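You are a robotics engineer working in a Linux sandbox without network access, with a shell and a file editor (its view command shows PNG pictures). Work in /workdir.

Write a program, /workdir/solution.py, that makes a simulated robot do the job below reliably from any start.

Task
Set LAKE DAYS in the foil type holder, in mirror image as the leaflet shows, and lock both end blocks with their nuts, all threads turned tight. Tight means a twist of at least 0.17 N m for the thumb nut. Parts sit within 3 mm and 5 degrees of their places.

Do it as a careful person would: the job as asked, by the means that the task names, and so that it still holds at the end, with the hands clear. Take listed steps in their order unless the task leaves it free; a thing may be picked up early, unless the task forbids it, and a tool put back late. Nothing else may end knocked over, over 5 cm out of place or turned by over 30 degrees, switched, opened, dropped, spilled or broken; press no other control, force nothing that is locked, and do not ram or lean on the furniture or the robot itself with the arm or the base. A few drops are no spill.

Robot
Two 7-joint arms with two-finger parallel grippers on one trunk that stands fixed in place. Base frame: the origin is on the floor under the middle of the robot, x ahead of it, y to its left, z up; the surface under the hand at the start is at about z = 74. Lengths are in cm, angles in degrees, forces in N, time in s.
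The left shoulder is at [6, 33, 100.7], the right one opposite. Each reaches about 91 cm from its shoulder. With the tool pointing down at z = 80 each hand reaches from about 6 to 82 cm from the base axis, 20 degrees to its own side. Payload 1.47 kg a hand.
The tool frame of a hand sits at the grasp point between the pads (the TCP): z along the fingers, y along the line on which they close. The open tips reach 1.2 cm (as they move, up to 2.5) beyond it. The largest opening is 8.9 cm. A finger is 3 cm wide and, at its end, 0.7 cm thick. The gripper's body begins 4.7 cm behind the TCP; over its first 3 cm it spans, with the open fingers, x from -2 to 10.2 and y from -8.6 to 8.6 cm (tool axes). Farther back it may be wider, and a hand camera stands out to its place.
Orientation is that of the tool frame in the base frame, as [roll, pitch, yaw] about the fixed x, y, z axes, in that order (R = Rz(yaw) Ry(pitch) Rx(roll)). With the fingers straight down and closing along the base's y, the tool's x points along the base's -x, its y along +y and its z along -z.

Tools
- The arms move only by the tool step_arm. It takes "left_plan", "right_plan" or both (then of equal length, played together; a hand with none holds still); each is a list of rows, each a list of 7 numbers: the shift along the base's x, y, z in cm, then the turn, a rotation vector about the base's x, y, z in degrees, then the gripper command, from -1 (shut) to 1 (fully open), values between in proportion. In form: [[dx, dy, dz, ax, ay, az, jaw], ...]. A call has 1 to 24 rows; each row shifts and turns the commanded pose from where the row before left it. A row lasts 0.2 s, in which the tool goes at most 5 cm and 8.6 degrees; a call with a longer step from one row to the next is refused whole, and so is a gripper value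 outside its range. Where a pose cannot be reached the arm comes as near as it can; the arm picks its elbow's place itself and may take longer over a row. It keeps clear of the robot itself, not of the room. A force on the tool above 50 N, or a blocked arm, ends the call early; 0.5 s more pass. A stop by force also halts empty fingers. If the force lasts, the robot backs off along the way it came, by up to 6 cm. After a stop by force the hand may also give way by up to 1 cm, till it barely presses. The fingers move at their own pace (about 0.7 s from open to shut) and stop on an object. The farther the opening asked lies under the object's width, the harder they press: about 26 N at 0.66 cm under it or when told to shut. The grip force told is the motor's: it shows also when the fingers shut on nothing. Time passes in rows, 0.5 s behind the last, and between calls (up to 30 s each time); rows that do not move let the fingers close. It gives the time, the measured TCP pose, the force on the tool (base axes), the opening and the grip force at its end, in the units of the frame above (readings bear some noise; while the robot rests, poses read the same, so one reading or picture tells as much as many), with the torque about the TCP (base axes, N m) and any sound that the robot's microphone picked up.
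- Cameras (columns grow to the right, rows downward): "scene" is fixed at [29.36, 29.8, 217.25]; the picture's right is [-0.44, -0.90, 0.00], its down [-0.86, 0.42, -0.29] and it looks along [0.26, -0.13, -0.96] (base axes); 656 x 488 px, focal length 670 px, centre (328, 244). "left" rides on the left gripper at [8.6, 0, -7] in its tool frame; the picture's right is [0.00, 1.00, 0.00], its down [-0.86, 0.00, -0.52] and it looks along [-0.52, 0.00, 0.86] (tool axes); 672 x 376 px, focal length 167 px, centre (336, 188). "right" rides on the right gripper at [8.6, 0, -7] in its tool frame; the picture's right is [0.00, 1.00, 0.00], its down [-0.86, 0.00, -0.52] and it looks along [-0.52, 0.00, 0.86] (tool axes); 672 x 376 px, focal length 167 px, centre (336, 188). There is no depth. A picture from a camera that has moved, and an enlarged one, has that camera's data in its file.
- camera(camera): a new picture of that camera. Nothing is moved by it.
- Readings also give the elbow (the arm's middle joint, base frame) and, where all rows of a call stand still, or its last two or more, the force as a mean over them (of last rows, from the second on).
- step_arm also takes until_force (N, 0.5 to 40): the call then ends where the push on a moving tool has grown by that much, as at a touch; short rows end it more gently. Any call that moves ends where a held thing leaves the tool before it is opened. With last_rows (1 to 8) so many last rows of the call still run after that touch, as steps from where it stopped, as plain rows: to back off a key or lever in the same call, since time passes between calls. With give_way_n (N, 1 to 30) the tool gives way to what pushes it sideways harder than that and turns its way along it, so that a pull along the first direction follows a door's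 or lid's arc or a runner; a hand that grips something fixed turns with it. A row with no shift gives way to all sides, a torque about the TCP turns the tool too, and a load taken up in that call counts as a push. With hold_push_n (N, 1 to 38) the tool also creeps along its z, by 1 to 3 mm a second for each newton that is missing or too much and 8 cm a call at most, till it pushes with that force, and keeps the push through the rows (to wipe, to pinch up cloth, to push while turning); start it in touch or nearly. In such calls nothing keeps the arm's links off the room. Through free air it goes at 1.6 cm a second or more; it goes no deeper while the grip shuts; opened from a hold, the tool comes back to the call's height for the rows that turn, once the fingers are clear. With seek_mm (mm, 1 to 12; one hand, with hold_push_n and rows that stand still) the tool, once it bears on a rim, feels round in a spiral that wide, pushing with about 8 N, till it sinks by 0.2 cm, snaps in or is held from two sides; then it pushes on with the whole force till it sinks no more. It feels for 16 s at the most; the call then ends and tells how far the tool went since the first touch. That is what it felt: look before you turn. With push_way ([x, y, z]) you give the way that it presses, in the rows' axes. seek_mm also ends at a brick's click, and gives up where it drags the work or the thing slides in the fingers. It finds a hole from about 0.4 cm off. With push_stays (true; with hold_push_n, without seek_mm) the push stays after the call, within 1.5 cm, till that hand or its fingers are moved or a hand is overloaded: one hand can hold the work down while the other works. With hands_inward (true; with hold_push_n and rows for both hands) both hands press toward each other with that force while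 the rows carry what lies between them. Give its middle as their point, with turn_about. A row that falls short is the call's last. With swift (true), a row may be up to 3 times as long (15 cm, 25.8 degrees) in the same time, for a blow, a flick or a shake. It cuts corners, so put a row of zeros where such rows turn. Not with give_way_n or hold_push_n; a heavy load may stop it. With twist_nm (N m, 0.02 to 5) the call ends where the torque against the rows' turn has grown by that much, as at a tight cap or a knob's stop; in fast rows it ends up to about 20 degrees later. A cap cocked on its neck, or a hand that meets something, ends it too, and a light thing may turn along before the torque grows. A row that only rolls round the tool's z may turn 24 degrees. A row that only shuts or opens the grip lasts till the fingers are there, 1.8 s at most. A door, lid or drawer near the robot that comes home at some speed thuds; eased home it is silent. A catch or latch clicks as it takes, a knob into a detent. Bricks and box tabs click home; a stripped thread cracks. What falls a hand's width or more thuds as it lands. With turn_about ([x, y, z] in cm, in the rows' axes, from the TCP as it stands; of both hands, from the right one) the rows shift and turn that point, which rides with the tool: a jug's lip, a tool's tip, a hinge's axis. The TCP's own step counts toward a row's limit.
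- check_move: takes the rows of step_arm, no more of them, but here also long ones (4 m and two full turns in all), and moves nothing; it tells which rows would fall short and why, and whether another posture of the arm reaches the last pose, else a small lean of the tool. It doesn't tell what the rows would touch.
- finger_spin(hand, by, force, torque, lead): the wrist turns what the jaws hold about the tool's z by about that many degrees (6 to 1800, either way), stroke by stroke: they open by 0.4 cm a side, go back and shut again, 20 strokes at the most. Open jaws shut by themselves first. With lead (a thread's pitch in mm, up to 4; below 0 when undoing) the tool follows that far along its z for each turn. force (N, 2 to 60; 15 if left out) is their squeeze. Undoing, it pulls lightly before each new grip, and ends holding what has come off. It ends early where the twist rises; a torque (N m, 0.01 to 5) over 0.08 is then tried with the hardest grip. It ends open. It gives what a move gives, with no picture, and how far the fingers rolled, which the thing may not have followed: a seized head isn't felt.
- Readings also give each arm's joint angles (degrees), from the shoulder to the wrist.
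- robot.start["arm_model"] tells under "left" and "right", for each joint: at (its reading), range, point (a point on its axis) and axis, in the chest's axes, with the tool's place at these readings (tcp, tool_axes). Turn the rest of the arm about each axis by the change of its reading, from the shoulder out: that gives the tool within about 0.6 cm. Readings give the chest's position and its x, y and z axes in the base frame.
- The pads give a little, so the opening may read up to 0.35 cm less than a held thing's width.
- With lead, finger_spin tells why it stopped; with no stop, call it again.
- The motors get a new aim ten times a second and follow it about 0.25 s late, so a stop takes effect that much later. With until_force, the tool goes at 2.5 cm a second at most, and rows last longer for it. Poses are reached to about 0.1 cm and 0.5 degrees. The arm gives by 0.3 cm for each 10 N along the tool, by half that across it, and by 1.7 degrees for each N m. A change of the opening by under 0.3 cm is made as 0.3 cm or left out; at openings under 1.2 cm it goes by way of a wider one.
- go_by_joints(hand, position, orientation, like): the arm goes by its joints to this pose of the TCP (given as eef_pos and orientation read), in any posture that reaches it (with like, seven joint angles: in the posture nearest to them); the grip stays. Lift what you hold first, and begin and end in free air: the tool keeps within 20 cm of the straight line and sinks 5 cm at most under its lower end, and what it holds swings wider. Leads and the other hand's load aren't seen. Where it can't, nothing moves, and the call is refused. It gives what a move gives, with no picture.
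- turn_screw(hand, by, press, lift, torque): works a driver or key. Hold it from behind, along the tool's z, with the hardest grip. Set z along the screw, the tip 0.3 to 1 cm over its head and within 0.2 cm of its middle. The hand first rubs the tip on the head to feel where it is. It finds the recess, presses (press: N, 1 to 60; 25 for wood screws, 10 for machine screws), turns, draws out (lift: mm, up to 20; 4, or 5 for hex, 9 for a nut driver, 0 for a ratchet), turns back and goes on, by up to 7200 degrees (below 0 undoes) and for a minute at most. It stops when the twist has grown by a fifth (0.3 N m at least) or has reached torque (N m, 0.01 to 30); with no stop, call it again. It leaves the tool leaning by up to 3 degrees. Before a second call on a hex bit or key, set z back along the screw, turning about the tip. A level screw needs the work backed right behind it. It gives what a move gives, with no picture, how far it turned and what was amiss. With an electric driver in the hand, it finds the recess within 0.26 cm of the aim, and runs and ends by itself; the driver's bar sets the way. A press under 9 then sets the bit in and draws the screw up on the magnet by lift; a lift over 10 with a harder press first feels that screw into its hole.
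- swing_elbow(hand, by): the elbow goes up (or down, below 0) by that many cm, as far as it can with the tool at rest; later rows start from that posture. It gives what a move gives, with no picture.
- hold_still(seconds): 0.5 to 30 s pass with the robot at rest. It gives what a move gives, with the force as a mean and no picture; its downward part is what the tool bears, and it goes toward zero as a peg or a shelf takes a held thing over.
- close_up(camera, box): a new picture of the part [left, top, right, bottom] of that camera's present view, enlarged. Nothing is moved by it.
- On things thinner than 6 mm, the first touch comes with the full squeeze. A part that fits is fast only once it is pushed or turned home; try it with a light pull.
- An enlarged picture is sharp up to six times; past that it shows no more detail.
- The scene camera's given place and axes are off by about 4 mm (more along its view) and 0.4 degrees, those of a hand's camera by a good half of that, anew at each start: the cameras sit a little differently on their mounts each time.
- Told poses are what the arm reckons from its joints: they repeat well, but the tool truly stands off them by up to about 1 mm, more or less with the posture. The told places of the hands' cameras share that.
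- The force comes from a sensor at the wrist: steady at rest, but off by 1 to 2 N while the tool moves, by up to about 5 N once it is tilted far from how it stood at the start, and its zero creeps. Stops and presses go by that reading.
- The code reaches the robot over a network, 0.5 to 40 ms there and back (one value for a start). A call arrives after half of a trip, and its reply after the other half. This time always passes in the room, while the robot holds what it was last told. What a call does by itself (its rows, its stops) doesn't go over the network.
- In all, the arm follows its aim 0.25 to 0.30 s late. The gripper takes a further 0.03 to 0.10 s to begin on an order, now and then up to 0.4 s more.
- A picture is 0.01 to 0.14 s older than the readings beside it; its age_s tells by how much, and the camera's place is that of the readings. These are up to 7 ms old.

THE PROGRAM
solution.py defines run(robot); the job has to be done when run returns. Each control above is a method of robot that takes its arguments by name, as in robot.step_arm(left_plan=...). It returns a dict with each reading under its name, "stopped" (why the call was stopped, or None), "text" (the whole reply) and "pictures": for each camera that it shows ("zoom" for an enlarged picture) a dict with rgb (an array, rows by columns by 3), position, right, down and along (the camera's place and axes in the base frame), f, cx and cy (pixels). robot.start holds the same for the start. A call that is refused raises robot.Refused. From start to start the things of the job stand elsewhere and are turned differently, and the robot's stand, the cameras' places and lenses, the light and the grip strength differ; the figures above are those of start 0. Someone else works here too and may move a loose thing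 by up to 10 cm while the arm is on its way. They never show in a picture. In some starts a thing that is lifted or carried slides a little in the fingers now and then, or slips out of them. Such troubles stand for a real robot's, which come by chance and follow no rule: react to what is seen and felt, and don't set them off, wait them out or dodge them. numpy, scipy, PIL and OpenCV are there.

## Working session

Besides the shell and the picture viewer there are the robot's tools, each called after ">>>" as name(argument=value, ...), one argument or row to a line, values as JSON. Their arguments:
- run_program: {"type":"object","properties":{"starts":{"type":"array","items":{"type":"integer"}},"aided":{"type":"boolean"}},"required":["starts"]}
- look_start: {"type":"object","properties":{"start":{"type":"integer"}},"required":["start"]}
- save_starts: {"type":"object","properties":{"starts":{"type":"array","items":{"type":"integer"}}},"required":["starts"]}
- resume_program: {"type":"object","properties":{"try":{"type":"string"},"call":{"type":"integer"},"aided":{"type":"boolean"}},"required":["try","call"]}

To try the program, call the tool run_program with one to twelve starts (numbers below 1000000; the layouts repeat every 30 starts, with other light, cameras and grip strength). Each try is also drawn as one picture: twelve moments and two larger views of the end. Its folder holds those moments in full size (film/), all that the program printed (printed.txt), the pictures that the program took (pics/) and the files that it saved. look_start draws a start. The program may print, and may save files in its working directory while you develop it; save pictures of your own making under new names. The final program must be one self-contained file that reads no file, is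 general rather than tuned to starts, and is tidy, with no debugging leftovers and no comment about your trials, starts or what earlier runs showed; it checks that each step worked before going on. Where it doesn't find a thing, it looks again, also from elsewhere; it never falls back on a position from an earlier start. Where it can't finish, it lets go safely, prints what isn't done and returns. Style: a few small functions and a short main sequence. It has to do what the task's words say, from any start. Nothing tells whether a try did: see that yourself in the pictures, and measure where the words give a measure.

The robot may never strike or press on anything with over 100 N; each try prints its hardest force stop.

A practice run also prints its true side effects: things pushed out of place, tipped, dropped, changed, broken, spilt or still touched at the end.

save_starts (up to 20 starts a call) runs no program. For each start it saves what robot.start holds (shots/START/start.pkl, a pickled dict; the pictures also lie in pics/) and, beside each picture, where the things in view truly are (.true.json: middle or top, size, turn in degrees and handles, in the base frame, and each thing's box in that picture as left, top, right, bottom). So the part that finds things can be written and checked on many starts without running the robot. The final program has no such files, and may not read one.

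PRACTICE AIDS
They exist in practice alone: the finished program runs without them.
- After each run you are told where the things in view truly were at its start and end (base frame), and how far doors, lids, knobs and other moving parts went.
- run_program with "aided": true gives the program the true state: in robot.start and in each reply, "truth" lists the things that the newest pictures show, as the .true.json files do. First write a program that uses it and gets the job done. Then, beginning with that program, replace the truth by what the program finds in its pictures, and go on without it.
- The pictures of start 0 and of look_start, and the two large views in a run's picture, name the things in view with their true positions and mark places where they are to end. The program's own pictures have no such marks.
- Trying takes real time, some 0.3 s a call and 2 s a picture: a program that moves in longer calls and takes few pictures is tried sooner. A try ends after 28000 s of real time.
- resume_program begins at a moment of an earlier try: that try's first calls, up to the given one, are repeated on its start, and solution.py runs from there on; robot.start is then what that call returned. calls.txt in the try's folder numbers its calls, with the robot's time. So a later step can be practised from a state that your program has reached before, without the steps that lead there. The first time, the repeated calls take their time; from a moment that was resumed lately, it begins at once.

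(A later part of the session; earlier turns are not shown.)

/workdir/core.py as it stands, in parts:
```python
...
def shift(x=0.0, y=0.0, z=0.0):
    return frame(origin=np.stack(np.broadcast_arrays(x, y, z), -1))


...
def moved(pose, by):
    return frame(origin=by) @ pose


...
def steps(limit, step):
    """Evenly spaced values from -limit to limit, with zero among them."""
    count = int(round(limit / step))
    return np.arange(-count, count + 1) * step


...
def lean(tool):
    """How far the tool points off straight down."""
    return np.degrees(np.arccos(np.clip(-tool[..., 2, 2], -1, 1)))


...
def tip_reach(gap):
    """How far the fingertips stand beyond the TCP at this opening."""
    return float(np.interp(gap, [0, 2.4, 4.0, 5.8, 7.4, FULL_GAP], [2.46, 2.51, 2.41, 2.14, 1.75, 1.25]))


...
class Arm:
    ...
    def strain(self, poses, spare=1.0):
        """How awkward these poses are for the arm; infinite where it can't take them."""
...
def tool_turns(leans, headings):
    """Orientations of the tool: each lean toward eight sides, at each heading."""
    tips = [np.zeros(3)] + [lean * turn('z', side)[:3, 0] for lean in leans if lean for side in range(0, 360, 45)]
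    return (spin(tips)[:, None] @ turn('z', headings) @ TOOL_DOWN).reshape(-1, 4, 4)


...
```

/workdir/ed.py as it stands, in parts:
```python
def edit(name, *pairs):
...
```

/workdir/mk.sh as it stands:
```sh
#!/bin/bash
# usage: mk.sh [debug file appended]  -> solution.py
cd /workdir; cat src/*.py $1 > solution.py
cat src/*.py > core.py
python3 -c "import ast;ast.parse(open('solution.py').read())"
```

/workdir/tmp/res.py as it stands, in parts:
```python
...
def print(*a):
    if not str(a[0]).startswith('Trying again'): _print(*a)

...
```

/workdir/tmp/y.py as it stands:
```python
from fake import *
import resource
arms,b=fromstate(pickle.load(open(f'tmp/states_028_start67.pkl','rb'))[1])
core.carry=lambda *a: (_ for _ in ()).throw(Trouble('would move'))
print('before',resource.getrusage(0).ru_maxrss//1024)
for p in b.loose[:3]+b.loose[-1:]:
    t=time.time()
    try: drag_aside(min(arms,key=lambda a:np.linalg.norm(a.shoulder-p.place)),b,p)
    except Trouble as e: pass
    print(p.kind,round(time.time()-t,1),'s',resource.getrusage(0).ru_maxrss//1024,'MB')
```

```bash
cd /workdir; python3 - <<'E'
from ed import edit
edit('i_act',("""    tools = moved(tool_turns((15, 30), steps(165, 15)) @ shift(z=-tip_reach(0)), top[:, None]).reshape(-1, 4, 4)
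""","""    turns = moved(tool_turns((15, 30), steps(165, 15)) @ shift(z=-tip_reach(0)), top.mean(0))
    easiest = turns[np.argsort(arm.strain(turns) + lean(turns) / 5)[:60]]
    tools = moved(easiest, (top - top.mean(0))[:, None]).reshape(-1, 4, 4)
"""))
E
./mk.sh; python3 tmp/y.py; sed -n 1,86p src/i_act.py
```

```text
before 87
  drag [-34.09  12.53  -0.32] [1.75 3.03 0.  ] [0. 0. 0. 0. 0. 0. 0. 0. 0. 0. 0. 0.] 1.0 1.78 0.19
block 0.8 s 419 MB
  drag [  5.92 -13.66  -1.6 ] [-3.5  0.   0. ] [0.26 0.23 0.1  0.   0.   0.   0.   0.01 0.   0.   0.1  0.23] 1.33 2.4 0.0
A 0.2 s 419 MB
  drag [-45.23  -3.02  -2.  ] [-1.75  3.03  0.  ] [0.   0.   0.   0.   0.   0.   0.   0.16 0.33 0.37 0.33 0.16] 0.92 1.6 0.0
L 0.2 s 419 MB
  drag [21.17  4.61 -0.  ] [ 3.03 -1.75  0.  ] [0.05 0.04 0.07 0.04 0.03 0.03 0.03 0.07 0.   0.   0.09 0.05] 0.9 2.0 0.25
block 0.3 s 419 MB
# ---------------------------------------------------------------- handling the pieces

HOVER = 4.5
LANDING = 0.4
DRAG = 3.5
CHANCE = np.random.default_rng(0)
NUT_ON_THREAD = 2.27
NUT_PITCH = 0.1
RUNNING_DOWN, LAST_TURNS = [(720, 0.25)] * 4, [(360, 0.22)] * 5
TRIAL_OFFSETS = [(0, 0), (0, 0), (0, 0.1), (0, -0.1), (-0.12, 0), (0.12, 0)]


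def carry(arm, bench, goal, opening=None):
    if not arm.travel(bench, goal, opening):
        raise Trouble(f'the {arm.side} hand was stopped on its way: {arm.reading["stopped"] or FELL_SHORT}')
    check_grip(arm)


def fits_gap(arm, width):
    return -0.45 < arm.gap - width < 0.25


def check_grip(arm):
    """Make sure that the fingers still stand on the piece that they are meant to hold."""
    if arm.held and not fits_gap(arm, held_width(arm.held.kind, inv(arm.held.pose))):
        raise Trouble(f'{name_of(arm.held.kind)} is not in the fingers as it should be')


def lower(arm, target, beyond=0.6, force=4.0):
    """Go down to the target, and a little beyond, till something is touched. Returns the height left over it."""
    near = moved(target, 0.3 * UP)
    arm.play(line(arm.aim, near, 0.45) + line(near, moved(target, -beyond * UP), 0.1), until_force=force)
    note('  lower', arm.pose[:3, 3] - target[:3, 3], arm.force, arm.gap, bool(arm.reading['stopped']))
    arm.aim = arm.pose
    return arm.pose[2, 3] - target[2, 3]


def way_out(tool):
    """The way up that keeps between the fingers."""
    return unit(UP - tool[2, 1] * tool[:3, 1])


def release(arm):
    """Open the fingers a little and draw them up and away."""
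    arm.held = None
    arm.set_gap(arm.gap + 2 * SIDE_PLAY)
    arm.go(moved(arm.aim, 3.0 * way_out(arm.aim)), 1.0)


def look_again(arm, bench, piece):
    """The piece as the hand over it sees it now."""
    view = take_view(arm, piece.place + corners((4.5, 4.5, 3.0))).behind(bench.others(piece))
    tilt = 0 if lies_flat(piece) else 5
    seen = fit_piece([view], piece.kind, piece.pose, (0.3, 0.3, 0, tilt, tilt, 6))
    note('  again', piece.kind, seen.place - piece.place, angle_between(seen.pose, piece.pose), seen.clear, seen.match)
    faces_camera = piece.kind in GLYPHS and dot(unit(view.eye - seen.place), seen.pose[:3, 2]) > 0.6
    if seen.clear < 0.45 or (faces_camera and seen.match < 0.7) or distance(seen.pose, piece.pose) > 0.6:
        bench.loose.remove(piece)
        raise Trouble(f'{name_of(piece.kind)} is not where it was')
    return seen


def pick_up(arm, bench, piece, grasp):
    """Take the piece with the tool at this pose in its frame."""
    width = held_width(piece.kind, grasp)
    tool = piece.pose @ grasp
    carry(arm, bench, moved(tool, HOVER * way_out(tool)), width + 2 * SIDE_PLAY)
    seen = look_again(arm, bench, piece)
    tool = moved(tool, seen.place - piece.place) if piece.kind == 'nut' else seen.pose @ grasp
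    bench.loose.remove(piece)
    arm.play(line(arm.aim, moved(tool, 3.0 * way_out(tool)), 1.0) + line(moved(tool, 3.0 * way_out(tool)), tool, 0.4)
             + [tool], until_force=5.0)
    note('  grasp', arm.pose[:3, 3] - tool[:3, 3], arm.force, bool(arm.reading['stopped']))
    if distance(arm.pose, tool) > 0.3:
        raise Trouble(f'the fingers met something on their way down to {name_of(piece.kind)}')
    if arm.reading['stopped']:
        arm.go(moved(arm.pose, 0.15 * UP))
    arm.set_gap(width - SQUEEZE)
    note('  grip', width, arm.gap, arm.force)
    if not fits_gap(arm, width):
        raise Trouble(f'the fingers did not shut squarely on {name_of(piece.kind)}')
    arm.held = Piece(piece.kind, frame(grasp[:3, :3].T, (inv(arm.pose) @ tool @ inv(grasp))[:3, 3] * (1, 0, 1)))
    arm.go(moved(arm.aim, 3.0 * UP), 1.0)
    check_grip(arm)
```

```bash
cd /workdir; cat src/z_main.py; sed -n 136,400p src/i_act.py
```

```text
# ---------------------------------------------------------------- the job

def choose(bench, kind):
    """Of the loose pieces of this kind: one that is on the holder already, else the one farthest to the right."""
    pieces = [piece for piece in bench.loose if piece.kind == kind]
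    bench.vain_looks = 0 if pieces else bench.vain_looks + 1
    if not pieces:
        raise Trouble(f'{name_of(kind)} is not to be seen')
    return max(pieces, key=lambda piece: (on_plate(bench, piece), bench.local(piece.place)[0]))


def move(arms, bench, piece, goal):
    """Move the piece once: into the holder, or to the table for another grasp. Returns the arm that set it, if any."""
    plan = plan_move(arms, bench, piece, None if goal is None else bench.holder @ goal)
    if not plan:
        drag_aside(nearest_arm(arms, bench, piece.place), bench, piece)
        bench.loose.remove(piece)
        raise Trouble(f'no grasp is free for {name_of(piece.kind)}')
    arm, grasp, piece.pose, end, is_goal = plan
    note('MOVE', piece.kind, arm.side, is_goal, bench.local(piece.place), lean(piece.pose @ grasp), lean(end @ grasp), arm.reading['clock'])
    pick_up(call_up(arm, arms, bench), bench, piece, grasp)
    if is_goal:
        put_in_holder(arm, bench, inv(bench.holder) @ end)
        return arm
    put_down(arm, bench, end @ grasp)
    inspect(arms, bench, end[:3, 3], end[:3, 2])
    return None


def advance(arms, bench):
    """Do the next thing that the leaflet's next step needs."""
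    kind, goal = STEPS[len(bench.row)]
    piece = choose(bench, kind)
    strays = [other for other in bench.loose if on_plate(bench, other) and other.kind != 'unknown']
    strays = [other for other in strays if other is not piece]
    if strays:
        move(arms, bench, min(strays, key=lambda stray: bench.local(stray.place)[0]), None)
        return
    if kind == 'nut':
        if not on_stud(bench, piece, goal):
            on_thread = moved(goal, (NUT_ON_THREAD - goal[2, 3]) * UP)
            if move(arms, bench, piece, on_thread):
                bench.loose.append(Piece(kind, bench.holder @ on_thread))
            return
        arm = tighten(arms, bench, piece, goal)
        bench.loose.remove(piece)
    else:
        arm = move(arms, bench, piece, goal)
    if arm:
        bench.row.append(Piece(kind, bench.holder @ goal))
        misplaced = check_row(arm, bench)
        if misplaced:
            raise Trouble(f'{name_of(misplaced.kind)} is out of its place in the holder')


def recover(arms, bench):
    """After a mishap, find out anew where everything is; what is lost may lie on the pieces that are set."""
    check_row(nearest_arm(arms, bench, bench.holder[:3, 3]), bench)
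    take_stock(arms, bench, survey_bench(arms, bench))
    for piece in bench.row[:-3:-1]:
        if missing(bench):
            inspect(arms, bench, apply(piece.pose, np.array([(HOLE_X * (piece.kind == 'block'), 0, 0)]))[0] + 1.5 * UP)


def do_job(arms, bench):
    """Work through the steps, taking stock again after each mishap. Returns the trouble that is left, if any."""
    mishaps, trouble = 0, None
    for _ in range(100):
        if len(bench.row) == len(STEPS) or mishaps > 20 or bench.vain_looks >= len(SURVEY_SHIFTS):
            break
        try:
            if trouble:
                print(f'Trying again: {trouble}.')
                recover(arms, bench)
            trouble = None
            advance(arms, bench)
        except Trouble as mishap:
            mishaps, trouble = mishaps + 1, mishap
            for arm in arms:
                if not arm.parked:
                    let_go(arm, bench)
    return trouble


def run(robot):
    arms = [Arm(robot, side) for side in ('left', 'right')]
    try:
        bench = get_bearings(robot, arms)
    except Trouble as trouble:
        print(f'Nothing is done: {trouble}.')
        return
    trouble = do_job(arms, bench)
    for arm in arms:
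        park(arm, bench)
    left_over = [f'{name_of(kind)} is not set' for kind, _ in STEPS[len(bench.row):]] + [str(trouble)] * bool(trouble)
    print('Not done: ' + '; '.join(left_over) if left_over else 'LAKE DAYS is set and both nuts are tight.')
    has_slid = aside > 0.2 or abs(farther) > 0.65
    arm.held.pose = inv(tool) @ (seen.pose if has_slid else moved(seen.pose, -farther * sight))
    return view


def holder_in_view(arm, bench, near):
    """The holder's pose as this hand's camera sees it, from the plate's edges and the pieces that were set last."""
    held = Piece(arm.held.kind, arm.pose @ arm.held.pose)
    view = take_view(arm, near + corners((13, 13, 0))).behind(bench.others() + [held])
    edges = plate_edges()[::2] if held.kind in ROW else plate_edges()
    for piece in [piece for piece in bench.row if piece.kind != 'space'][-2:]:
        edges += placed(piece_edges(piece.kind), inv(bench.holder) @ piece.pose)
    holder = track([view], [Outline(edges)], bench.holder, (0.2, 0.2, 0, 0, 0, 0.3))
    note('  holder', bench.local(holder[:3, 3])[:2], heading(inv(bench.holder) @ holder), support([view], [Outline(edges)], holder))
    return holder


def put_down(arm, bench, tool):
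    """Take the tool to this pose over the table, lower the held piece till it touches and let it go."""
    carry(arm, bench, moved(tool, HOVER * UP))
    if lower(arm, tool, beyond=1.5) > 1.8:
        bench.loose.append(Piece('unknown', tool @ arm.held.pose))
        raise Trouble(f'something lies where {name_of(arm.held.kind)} was to be put down')
    release(arm)


def put_in_holder(arm, bench, goal):
    """Lower the held piece to this pose in the holder's frame; a type comes down a little aside and is slid home."""
    kind = arm.held.kind
    landing = shift(x=-LANDING) @ goal if kind in ROW else goal
    over, force, seated = (2.2 * UP, 4.5, 0.22) if kind == 'nut' else (3.2 * UP, 6.0, 0.45)
    carry(arm, bench, moved(bench.holder @ landing @ inv(arm.held.pose), over))
    for attempt, offset in enumerate(TRIAL_OFFSETS):
        measure_hold(arm)
        grasp = inv(arm.held.pose)
        width = held_width(kind, grasp)
        fingers = apply(bench.holder @ goal @ grasp, finger_points(width, width + 2 * SIDE_PLAY))
        if bench.clearance(fingers, bench.relief(margin=0.0)) < -0.1 or lean(bench.holder @ goal @ grasp) > 28:
            raise Trouble(f'{name_of(kind)} sits too badly in the fingers to be set')
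        target = holder_in_view(arm, bench, (bench.holder @ goal)[:3, 3]) @ shift(*offset) @ landing @ grasp
        for _ in range(2):
            arm.go(moved(target, over))
        height = lower(arm, target, force=force * (1.5 if attempt else 1.0))
        check_grip(arm)
        if height < (seated if attempt else 0.22):
            break
        arm.go(moved(target, over))
    else:
        raise Trouble(f'{name_of(kind)} does not go down into its place')
    if kind in ROW:
        slide_home(arm, bench, goal)
    release(arm)


def slide_home(arm, bench, goal):
    """Slide the held type along the rails by as much as the camera shows it to stand off its place."""
    view = measure_hold(arm)
    holder = holder_in_view(arm, bench, (bench.holder @ goal)[:3, 3])
    eye, place = apply(inv(holder), np.array([view.eye, (arm.pose @ arm.held.pose)[:3, 3]]))
    x = place[0] + (eye - place)[0] * (goal[2, 3] - place[2]) / (eye - place)[2]
    note('  slide', place - goal[:3, 3], goal[0, 3] - x, arm.force)
    target = moved(arm.pose, np.clip(goal[0, 3] - x, LANDING - 0.3, LANDING + 0.3) * holder[:3, 0])
    for _ in range(3):
        short = dot(target[:3, 3] - arm.pose[:3, 3], holder[:3, 0])
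        if short < 0.03 or arm.go(moved(arm.aim, short * holder[:3, 0]), 0.1, until_force=6.0):
            break
    note('  slid', dot(target[:3, 3] - arm.pose[:3, 3], holder[:3, 0]), arm.force)


def locate_nut(arm, bench, nut, tool):
    """The nut on its stud, measured from two sides, ending with the hand over it as the tool is turned."""
    views = []
    for roll in (70 if arm.posture(tool)[3] < 0 else -70, 0):
        carry(arm, bench, moved(tool, HOVER * UP) @ turn('z', roll), SIZES['nut'][0] + 2 * SIDE_PLAY)
        views.append(take_view(arm, nut.place + corners((4.5, 4.5, 3.0))).behind(bench.others(nut)))
    offsets = grid(steps(0.4, 0.1), steps(0.4, 0.1), steps(0.9, 0.1))
    start = search_edges(views, [piece_outline('nut')] * 2, [nut.pose], offsets, 0.06)[0]
    seen = fit_piece(views, 'nut', start, (0.2, 0.2, 0.2, 0, 0, 0), (0.15, 0.1, 0.07))
    note('  nut', bench.local(seen.place), seen.clear)
    if seen.clear < 0.45:
        bench.loose.remove(nut)
        raise Trouble('the thumb nut is not on its stud')
    return seen.place


def spin_down(arm, tool, drop, spins):
    """Turn the nut by these angles, with these torques, following it down by the drop. Returns why that stopped."""
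    sunk = 0.0
    for angle, torque in spins:
        upright = turn('z', heading(arm.aim @ TOOL_DOWN)) @ TOOL_DOWN
        if lower(arm, moved(upright, tool[:3, 3] - sunk * UP), beyond=0.0) > 0.3:
            raise Trouble('the fingers met something on their way down to the thumb nut')
        arm.call('finger_spin', by=angle, lead=10 * NUT_PITCH, torque=torque)
        note('  spin', arm.reading['stopped'], arm.pose[:3, 3] - tool[:3, 3], arm.force, arm.gap, arm.reading['fingers rolled'])
        if arm.reading['stopped']:
            return arm.reading['stopped']
        sunk = min(sunk + NUT_PITCH * angle / 360, drop)
    return ''


def tighten(arms, bench, nut, goal):
    """Turn the nut that sits on its stud down onto the end block, till it is tight.

    A nut that has slid down without being turned and then spins freely is upside down.
    """
    arm = nearest_arm(arms, bench, nut.place)
    gripping = shift(z=tip_reach(SIZES['nut'][0]) - 0.35)
    tools = moved(gripping @ turn('z', steps(180, 10)) @ TOOL_DOWN, nut.place)
    tool = tools[arm.strain(tools, 0.0).argmin()]
    seat = (bench.holder @ goal)[2, 3]
    place = locate_nut(arm, bench, nut, tool)
    was_down = place[2] < seat + 0.3
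    spins = LAST_TURNS if was_down else RUNNING_DOWN + LAST_TURNS
    stop = spin_down(arm, moved(tool, place - nut.place), max(place[2] - seat, 0), spins)
    arm.go(moved(arm.aim, 3.0 * UP), 1.0)
    nut.pose = moved(nut.pose, locate_nut(arm, bench, nut, tool) - nut.place)
    if was_down and not stop:
        nut.pose = nut.pose @ turn('x', 180)
        raise Trouble('the thumb nut does not bite this way up')
    if nut.place[2] > seat + 0.3 or 'torque asked' not in stop:
        raise Trouble('the thumb nut is not tight on its end block')
    return arm


def let_go(arm, bench):
    """After a mishap: lay down whatever the hand still holds, and take the hand up."""
    if arm.held and arm.gap > arm.opening + 0.2:
        arm.go(moved(arm.aim, 3.0 * UP), 1.0)
        spots = free_spots(bench).reshape(-1, 1, 3) + 6 * UP
        places = moved(turn('z', steps(180, 15)) @ TOOL_DOWN, spots).reshape(-1, 4, 4)
        for place in places[np.argsort(arm.strain(places))[:3]]:
            if arm.travel(bench, moved(place, 3.0 * UP)):
                break
        lower(arm, moved(arm.aim, (bench.height(arm.aim[:3, 3]) + tip_reach(arm.gap) - arm.aim[2, 3]) * UP))
    release(arm)
```

```bash
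cd /workdir; cat mkres.py; ls -d runs/02[89]* runs/03*; ls tmp/*.py; for d in runs/029*; do echo $d; head -c 1500 $d/printed.txt; done
```

```text
# usage: python3 mkres.py RUN_DIR STATE_INDEX [steps mishaps real] -> solution.py that resumes there
import pickle,sys,base64,subprocess
st=pickle.load(open(f'/workdir/runs/{sys.argv[1]}/data.pkl','rb'))['states'][int(sys.argv[2])]
s=open('/workdir/tmp/dbg.py').read()+f"\nRESUME = {base64.b64encode(pickle.dumps(st))!r}\n"
if len(sys.argv)>3: s+="LIMIT_STEPS, LIMIT_MISHAPS, LIMIT_REAL = %s\n"%', '.join(sys.argv[3:6])
open('/workdir/tmp/res.py','w').write(s); subprocess.run(['/workdir/mk.sh','tmp/res.py']); print('call',st['n'],'row',len(st['row']))
runs/028_start53
runs/028_start57
runs/028_start61
runs/028_start64
runs/028_start67
runs/028_start70
runs/028_start74
runs/028_start78
runs/029_start64
runs/030_start104
runs/030_start108
runs/030_start84
runs/030_start85
runs/030_start86
runs/030_start87
runs/030_start88
runs/030_start89
runs/030_start90
runs/030_start91
runs/030_start92
runs/030_start93
tmp/calls.py
tmp/dbg.py
tmp/drop.py
tmp/e.py
tmp/e1.py
tmp/exp_twist.py
tmp/fake.py
tmp/leaf.py
tmp/main_data.py
tmp/pics.py
tmp/raw.py
tmp/res.py
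tmp/sol014.py
tmp/solution_024.py
tmp/solution_025.py
tmp/solution_030.py
tmp/t_blob.py
tmp/t_fing.py
tmp/t_g1.py
tmp/t_g2.py
tmp/t_g3.py
tmp/t_grip.py
tmp/t_holder.py
tmp/t_id1.py
tmp/t_id2.py
tmp/t_id3.py
tmp/t_j.py
tmp/t_ly.py
tmp/t_ly2.py
tmp/t_ly3.py
tmp/t_ly4.py
tmp/t_nutv.py
tmp/t_ph.py
tmp/t_plan.py
tmp/t_post.py
tmp/t_post2.py
tmp/t_row.py
tmp/t_row2.py
tmp/t_row3.py
tmp/t_sl.py
tmp/t_slide.py
tmp/t_x.py
tmp/t_y.py
tmp/truth018.py
tmp/x.py
tmp/y.py
runs/029_start64
1 mishaps
set 13 sim 2246 real 1366 pics 55
```

```bash
cd /workdir; cat tmp/dbg.py; tail -c 200 tmp/res.py; head -5 runs/029_start64/calls.txt; wc -l runs/029_start64/calls.txt runs/028_start64/calls.txt; ls runs/029_start64; python3 - <<'E'
import re,base64,pickle
s=open('/workdir/tmp/res.py').read()
m=re.search(r"RESUME = (b'.*')",s)
st=pickle.loads(base64.b64decode(eval(m.group(1))))
print({k:(v if isinstance(v,(int,float,str)) else type(v)) for k,v in st.items()}, len(st['row']))
E
```

```text
import pickle, time, traceback
LIMIT_STEPS, LIMIT_MISHAPS, LIMIT_REAL = 13, 12, 5500
_out = []
_S = {}


def note(*values):
    s = ' '.join(str(np.round(v, 2)) if isinstance(v, (float, np.ndarray, np.floating)) else str(v) for v in values)
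    _out.append(f"[{_S['spy'].clock:.0f}s c{_S['spy'].n} p{len(_S['spy'].log)}] " + s)


class Spy:
    def __init__(self, robot):
        self._r = robot; self.start = robot.start; self.log = []; self.clock = 0; self.n = 0; self.calls = []
    def __getattr__(self, name):
        f = getattr(self._r, name)
        if not callable(f) or name == 'Refused': return f
        def call(**kw):
            r = f(**kw); self.n += 1; self.clock = r.get('clock', self.clock)
            if name == 'close_up':
                arm = [a for a in _S['arms'] if a.side == kw['camera']][0]
                b = _S.get('bench')
                pic = dict(r['pictures']['zoom'])
                pic['rgb'] = cv2.imencode('.jpg', pic['rgb'], [1, 97])[1]
                self.log.append(dict(pic, hand=arm.side, gap=arm.gap, tool=arm.pose, held=arm.held and (arm.held.kind, arm.held.pose.copy()),
                                     bench=b and (b.holder, [(p.kind, p.pose.copy()) for p in b.row], [(p.kind, p.pose.copy()) for p in b.loose])))
            else:
                self.calls.append((self.n, name, {k: v for k, v in r.items() if k not in ('pictures',)}, kw))
                if r.get('stopped') and 'until_force' not in kw or 'out of reach' in r['text']: note('   STOP', name, r.get('stopped') or r['text'][:300])
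            return r
        return call


Arm.force = property(lambda self: np.array(self.reading[self.side + '_ft_force']))
RESUME = None


class Halt(BaseException):
    pass


def run(robot):
    np.set_printoptions(suppress=True, precision=2, linewidth=200)
    t0 = time.time()
    spy = _S['spy'] = Spy(robot)
    states = []
    if RESUME:
        import base64
        st = pickle.loads(base64.b64decode(RESUME))
        spy.start = dict(st['start'], **{k: v for k, v in robot.start.items()}); spy.n = st['n']
    arms = _S['arms'] = [Arm(spy, side) for side in ('left', 'right')]
    g = globals(); adv, go, mishaps = advance, let_go, []
    def advance2(arms, bench):
        if len(bench.row) >= LIMIT_STEPS or time.time() - t0 > LIMIT_REAL or len(mishaps) > LIMIT_MISHAPS: raise Halt()
        states.append(dict(n=spy.n, start={k: spy.start[k] for k in ('arm_model', 'chest position')}, holder=bench.holder.tolist(),
                           row=[(p.kind, p.pose.tolist()) for p in bench.row], loose=[(p.kind, p.pose.tolist()) for p in bench.loose], rests=[(p.kind, p.pose.tolist()) for p in bench.block_rests],
                           arms=[dict(mount_error=a.mount_error.tolist(), opening=float(a.opening), parked=bool(a.parked)) for a in arms]))
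        note('STATE', len(states) - 1)
        try: adv(arms, bench)
        except Trouble as e:
            mishaps.append(f'{spy.clock:.0f}s {e}'); note('TROUBLE', e); raise
    g['advance'] = advance2
    bench = None
    try:
        if RESUME:
            bench = _S['bench'] = Bench(np.array(st['holder']))
            bench.row, bench.loose, bench.block_rests = ([Piece(k, np.array(p)) for k, p in st.get(key, [])] for key in ('row', 'loose', 'rests'))
            for a, d in zip(arms, st['arms']):
                a.mount_error, a.opening, a.parked = np.array(d['mount_error']), d['opening'], d['parked']
        else:
            bench = _S['bench'] = get_bearings(spy, arms)
        note('HOLDER', bench.holder[:3, 3], heading(bench.holder))
        note('STOCK', ' '.join(f'{p.kind}:{p.clear:.2f}' for p in bench.loose), dict(missing(bench)))
        do_job(arms, bench)
    except Halt:
        pass
    except Exception:
        print(traceback.format_exc())
    try:
        for arm in arms: park(arm, bench)
    except Exception:
        print(traceback.format_exc()[-300:])
    open('log.txt', 'w').write('\n'.join(_out) + '\n')
    pickle.dump(dict(log=spy.log, calls=spy.calls, states=states, mounts={a.side: a.mount_error for a in arms}), open('data.pkl', 'wb'))
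    print(len(mishaps), 'mishaps')
    print('set', bench and len(bench.row), 'sim', round(spy.clock), 'real', round(time.time() - t0), 'pics', len(spy.log))


_print = print
def print(*a):
    if not str(a[0]).startswith('Trying again'): _print(*a)
9Iiua0rBPZV2UKEe/TX5AEasln0e/LqPK9WfQ5Uc/7///F96ZeEe/0jNb2J96rmVdlChHAAAAAAAAAABHAAAAAAAAAABHAAAAAAAAAABHP/AAAAAAAABlZWjfR0Ahwo9cKPXDaOCIdWV1Lg=='
LIMIT_STEPS, LIMIT_MISHAPS, LIMIT_REAL = 13, 6, 2500
1 5.6 s step_arm
2 7.0 s step_arm
3 12.5 s step_arm
4 14.0 s step_arm
5 17.0 s step_arm
  886 runs/029_start64/calls.txt
 1270 runs/028_start64/calls.txt
 2156 total
calls.txt
data.pkl
film
film.png
log.txt
pics
printed.txt
solution.py
{'n': 736, 'start': <class 'dict'>, 'holder': <class 'list'>, 'row': <class 'list'>, 'loose': <class 'list'>, 'rests': <class 'list'>, 'arms': <class 'list'>} 11
```

```bash
cd /workdir; ./mk.sh tmp/res.py; grep -n "drag\|pressed" runs/029_start64/log.txt
```

```text
4:[0s c736 p0]   drag [-11.31   1.07   1.31] [-3.03  1.75  0.  ] [0.02 0.01 0.01 0.05 0.04 0.04 0.07 0.13 0.34 0.45 0.19 0.07] 0.8 0.45 0.19
6:[1689s c739 p0]   pressed [-0.4  0.4  2.3]
7:[1692s c740 p0]   dragged [ 1.83  2.99 -0.19] [ 0.4  0.2 -0.4] False
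```

>>> resume_program(
  try="028_start64",
  call=736,
  aided=false,
)

```text
start 64: the program ran to its end; ended at 2708 s after 275 calls; force stops 0; side effects: none; picture: runs/031_start64/film.png
truly, at the start (base frame, cm): letter l type middle [68.1, 27.3, 76.4], turned -105.0 degrees; letter a type middle [46.9, -19.0, 75.2], turned -32.0 degrees; letter k type middle [76.0, 40.0, 76.4], turned 5.0 degrees; letter e type middle [53.5, -17.4, 76.4], turned 68.0 degrees; word space middle [54.5, -24.8, 76.6], turned -9.0 degrees; letter d type middle [77.1, 34.5, 76.4], turned 31.0 degrees; letter a type middle [63.9, 26.4, 76.8], turned 32.0 degrees; letter y type middle [46.8, -26.9, 75.2], turned -87.0 degrees; letter s type middle [75.5, -40.3, 76.4], turned -167.0 degrees; end block middle [72.5, -33.4, 76.5], turned -90.0 degrees; end block middle [72.5, 32.6, 76.5], turned -90.0 degrees; thumb nut middle [66.6, -43.7, 75.8], turned -124.0 degrees; thumb nut middle [77.0, 18.0, 75.8], turned -16.0 degrees; type holder middle [65.2, -1.5, 77.0], turned -90.0 degrees; letter r type middle [55.8, -34.8, 76.8], turned -90.0 degrees; blue job board middle [75.5, -1.5, 75.0], turned -90.0 degrees
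truly, at the end (base frame, cm): letter l type middle [60.0, -9.6, 78.0], turned -90.0 degrees; letter a type middle [60.0, -7.6, 78.0], turned -90.0 degrees; letter k type middle [60.0, -5.4, 78.0], turned -90.0 degrees; letter e type middle [60.0, -3.5, 78.0], turned -90.0 degrees; word space middle [60.0, -2.0, 77.8], turned 90.0 degrees; letter d type middle [60.0, -0.3, 78.0], turned -89.0 degrees; letter a type middle [60.0, 1.9, 78.0], turned -90.0 degrees; letter y type middle [60.0, 4.2, 78.0], turned -90.0 degrees; letter s type middle [60.0, 6.3, 78.0], turned -90.0 degrees; end block middle [60.0, -12.9, 77.3], turned -90.0 degrees; end block middle [60.0, 9.8, 77.3], turned 90.0 degrees; thumb nut middle [60.0, -13.9, 78.4], turned -123.0 degrees; thumb nut middle [60.0, 11.0, 78.4], turned -33.0 degrees; letter r type middle [55.8, -34.8, 76.8], turned -90.0 degrees; letter n type middle [55.8, 26.0, 76.8], turned -90.0 degrees
3 mishaps
set 13 sim 2708 real 2483 pics 125
```

```bash
cd /workdir; grep -n "drag\|pressed\|TROUBLE\|MOVE" runs/031_start64/log.txt | cut -c1-200; python3 final.py; diff solution.py tmp/solution_030.py; cp solution.py tmp/solution_032.py; rm -rf tmp/src_032; cp -r src tmp/src_032
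```

```text
4:[0s c736 p0]   drag [-11.31   1.07   1.31] [-3.03  1.75  0.  ] [0.02 0.01 0.01 0.05 0.04 0.04 0.07 0.13 0.34 0.45 0.19 0.07] 0.8 0.45 0.19
6:[1689s c739 p0]   pressed [0.4 0.5 2.1]
7:[1692s c740 p0]   dragged [ 1.72  3.08 -0.36] [ 0.2  0.2 -0.3] False
8:[1692s c740 p0] TROUBLE no grasp is free for an end block
13:[1848s c796 p31]   drag [-11.51   1.5    0.5 ] [-1.75  3.03  0.  ] [0.03 0.01 0.03 0.05 0.05 0.05 0.09 0.16 0.44 0.42 0.2  0.07] 1.22 0.35 0.19
15:[1891s c800 p31]   pressed [0.5 0.1 1.9]
16:[1894s c801 p31]   dragged [ 3.06  1.67 -0.01] [ 0.4 -0.6  4. ] False
17:[1894s c801 p31] TROUBLE no grasp is free for an end block
25:[2178s c874 p70]   drag [-13.54   4.11   0.26] [3.03 1.75 0.  ] [0.38 0.54 0.53 0.42 0.31 0.27 0.4  0.47 0.43 0.21 0.21 0.27] 0.81 0.16 0.18
27:[2196s c877 p70]   pressed [ 0.7 -0.2  0. ]
28:[2199s c878 p70]   dragged [ 1.79 -3.06 -0.73] [ 0.2 -0.2 -0.1] False
29:[2199s c878 p70] TROUBLE no grasp is free for an end block
35:[2414s c944 p106] MOVE block left False [-13.5    4.92  -0.09] 19.48 7.5 2413.6
42:[2472s c958 p109] MOVE block left True [ 10.57 -18.13  -2.3 ] 0.0 0.0 2465.0
51:[2504s c976 p115] MOVE nut left True [-19.41  17.02  -0.95] 7.5 7.5 2504.5
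1777 lines False
1515,1517c1515
<     turns = moved(tool_turns((15, 30), steps(165, 15)) @ shift(z=-tip_reach(0)), top.mean(0))
<     easiest = turns[np.argsort(arm.strain(turns) + lean(turns) / 5)[:60]]
<     tools = moved(easiest, (top - top.mean(0))[:, None]).reshape(-1, 4, 4)
---
>     tools = moved(tool_turns((15, 30), steps(165, 15)) @ shift(z=-tip_reach(0)), top[:, None]).reshape(-1, 4, 4)
```

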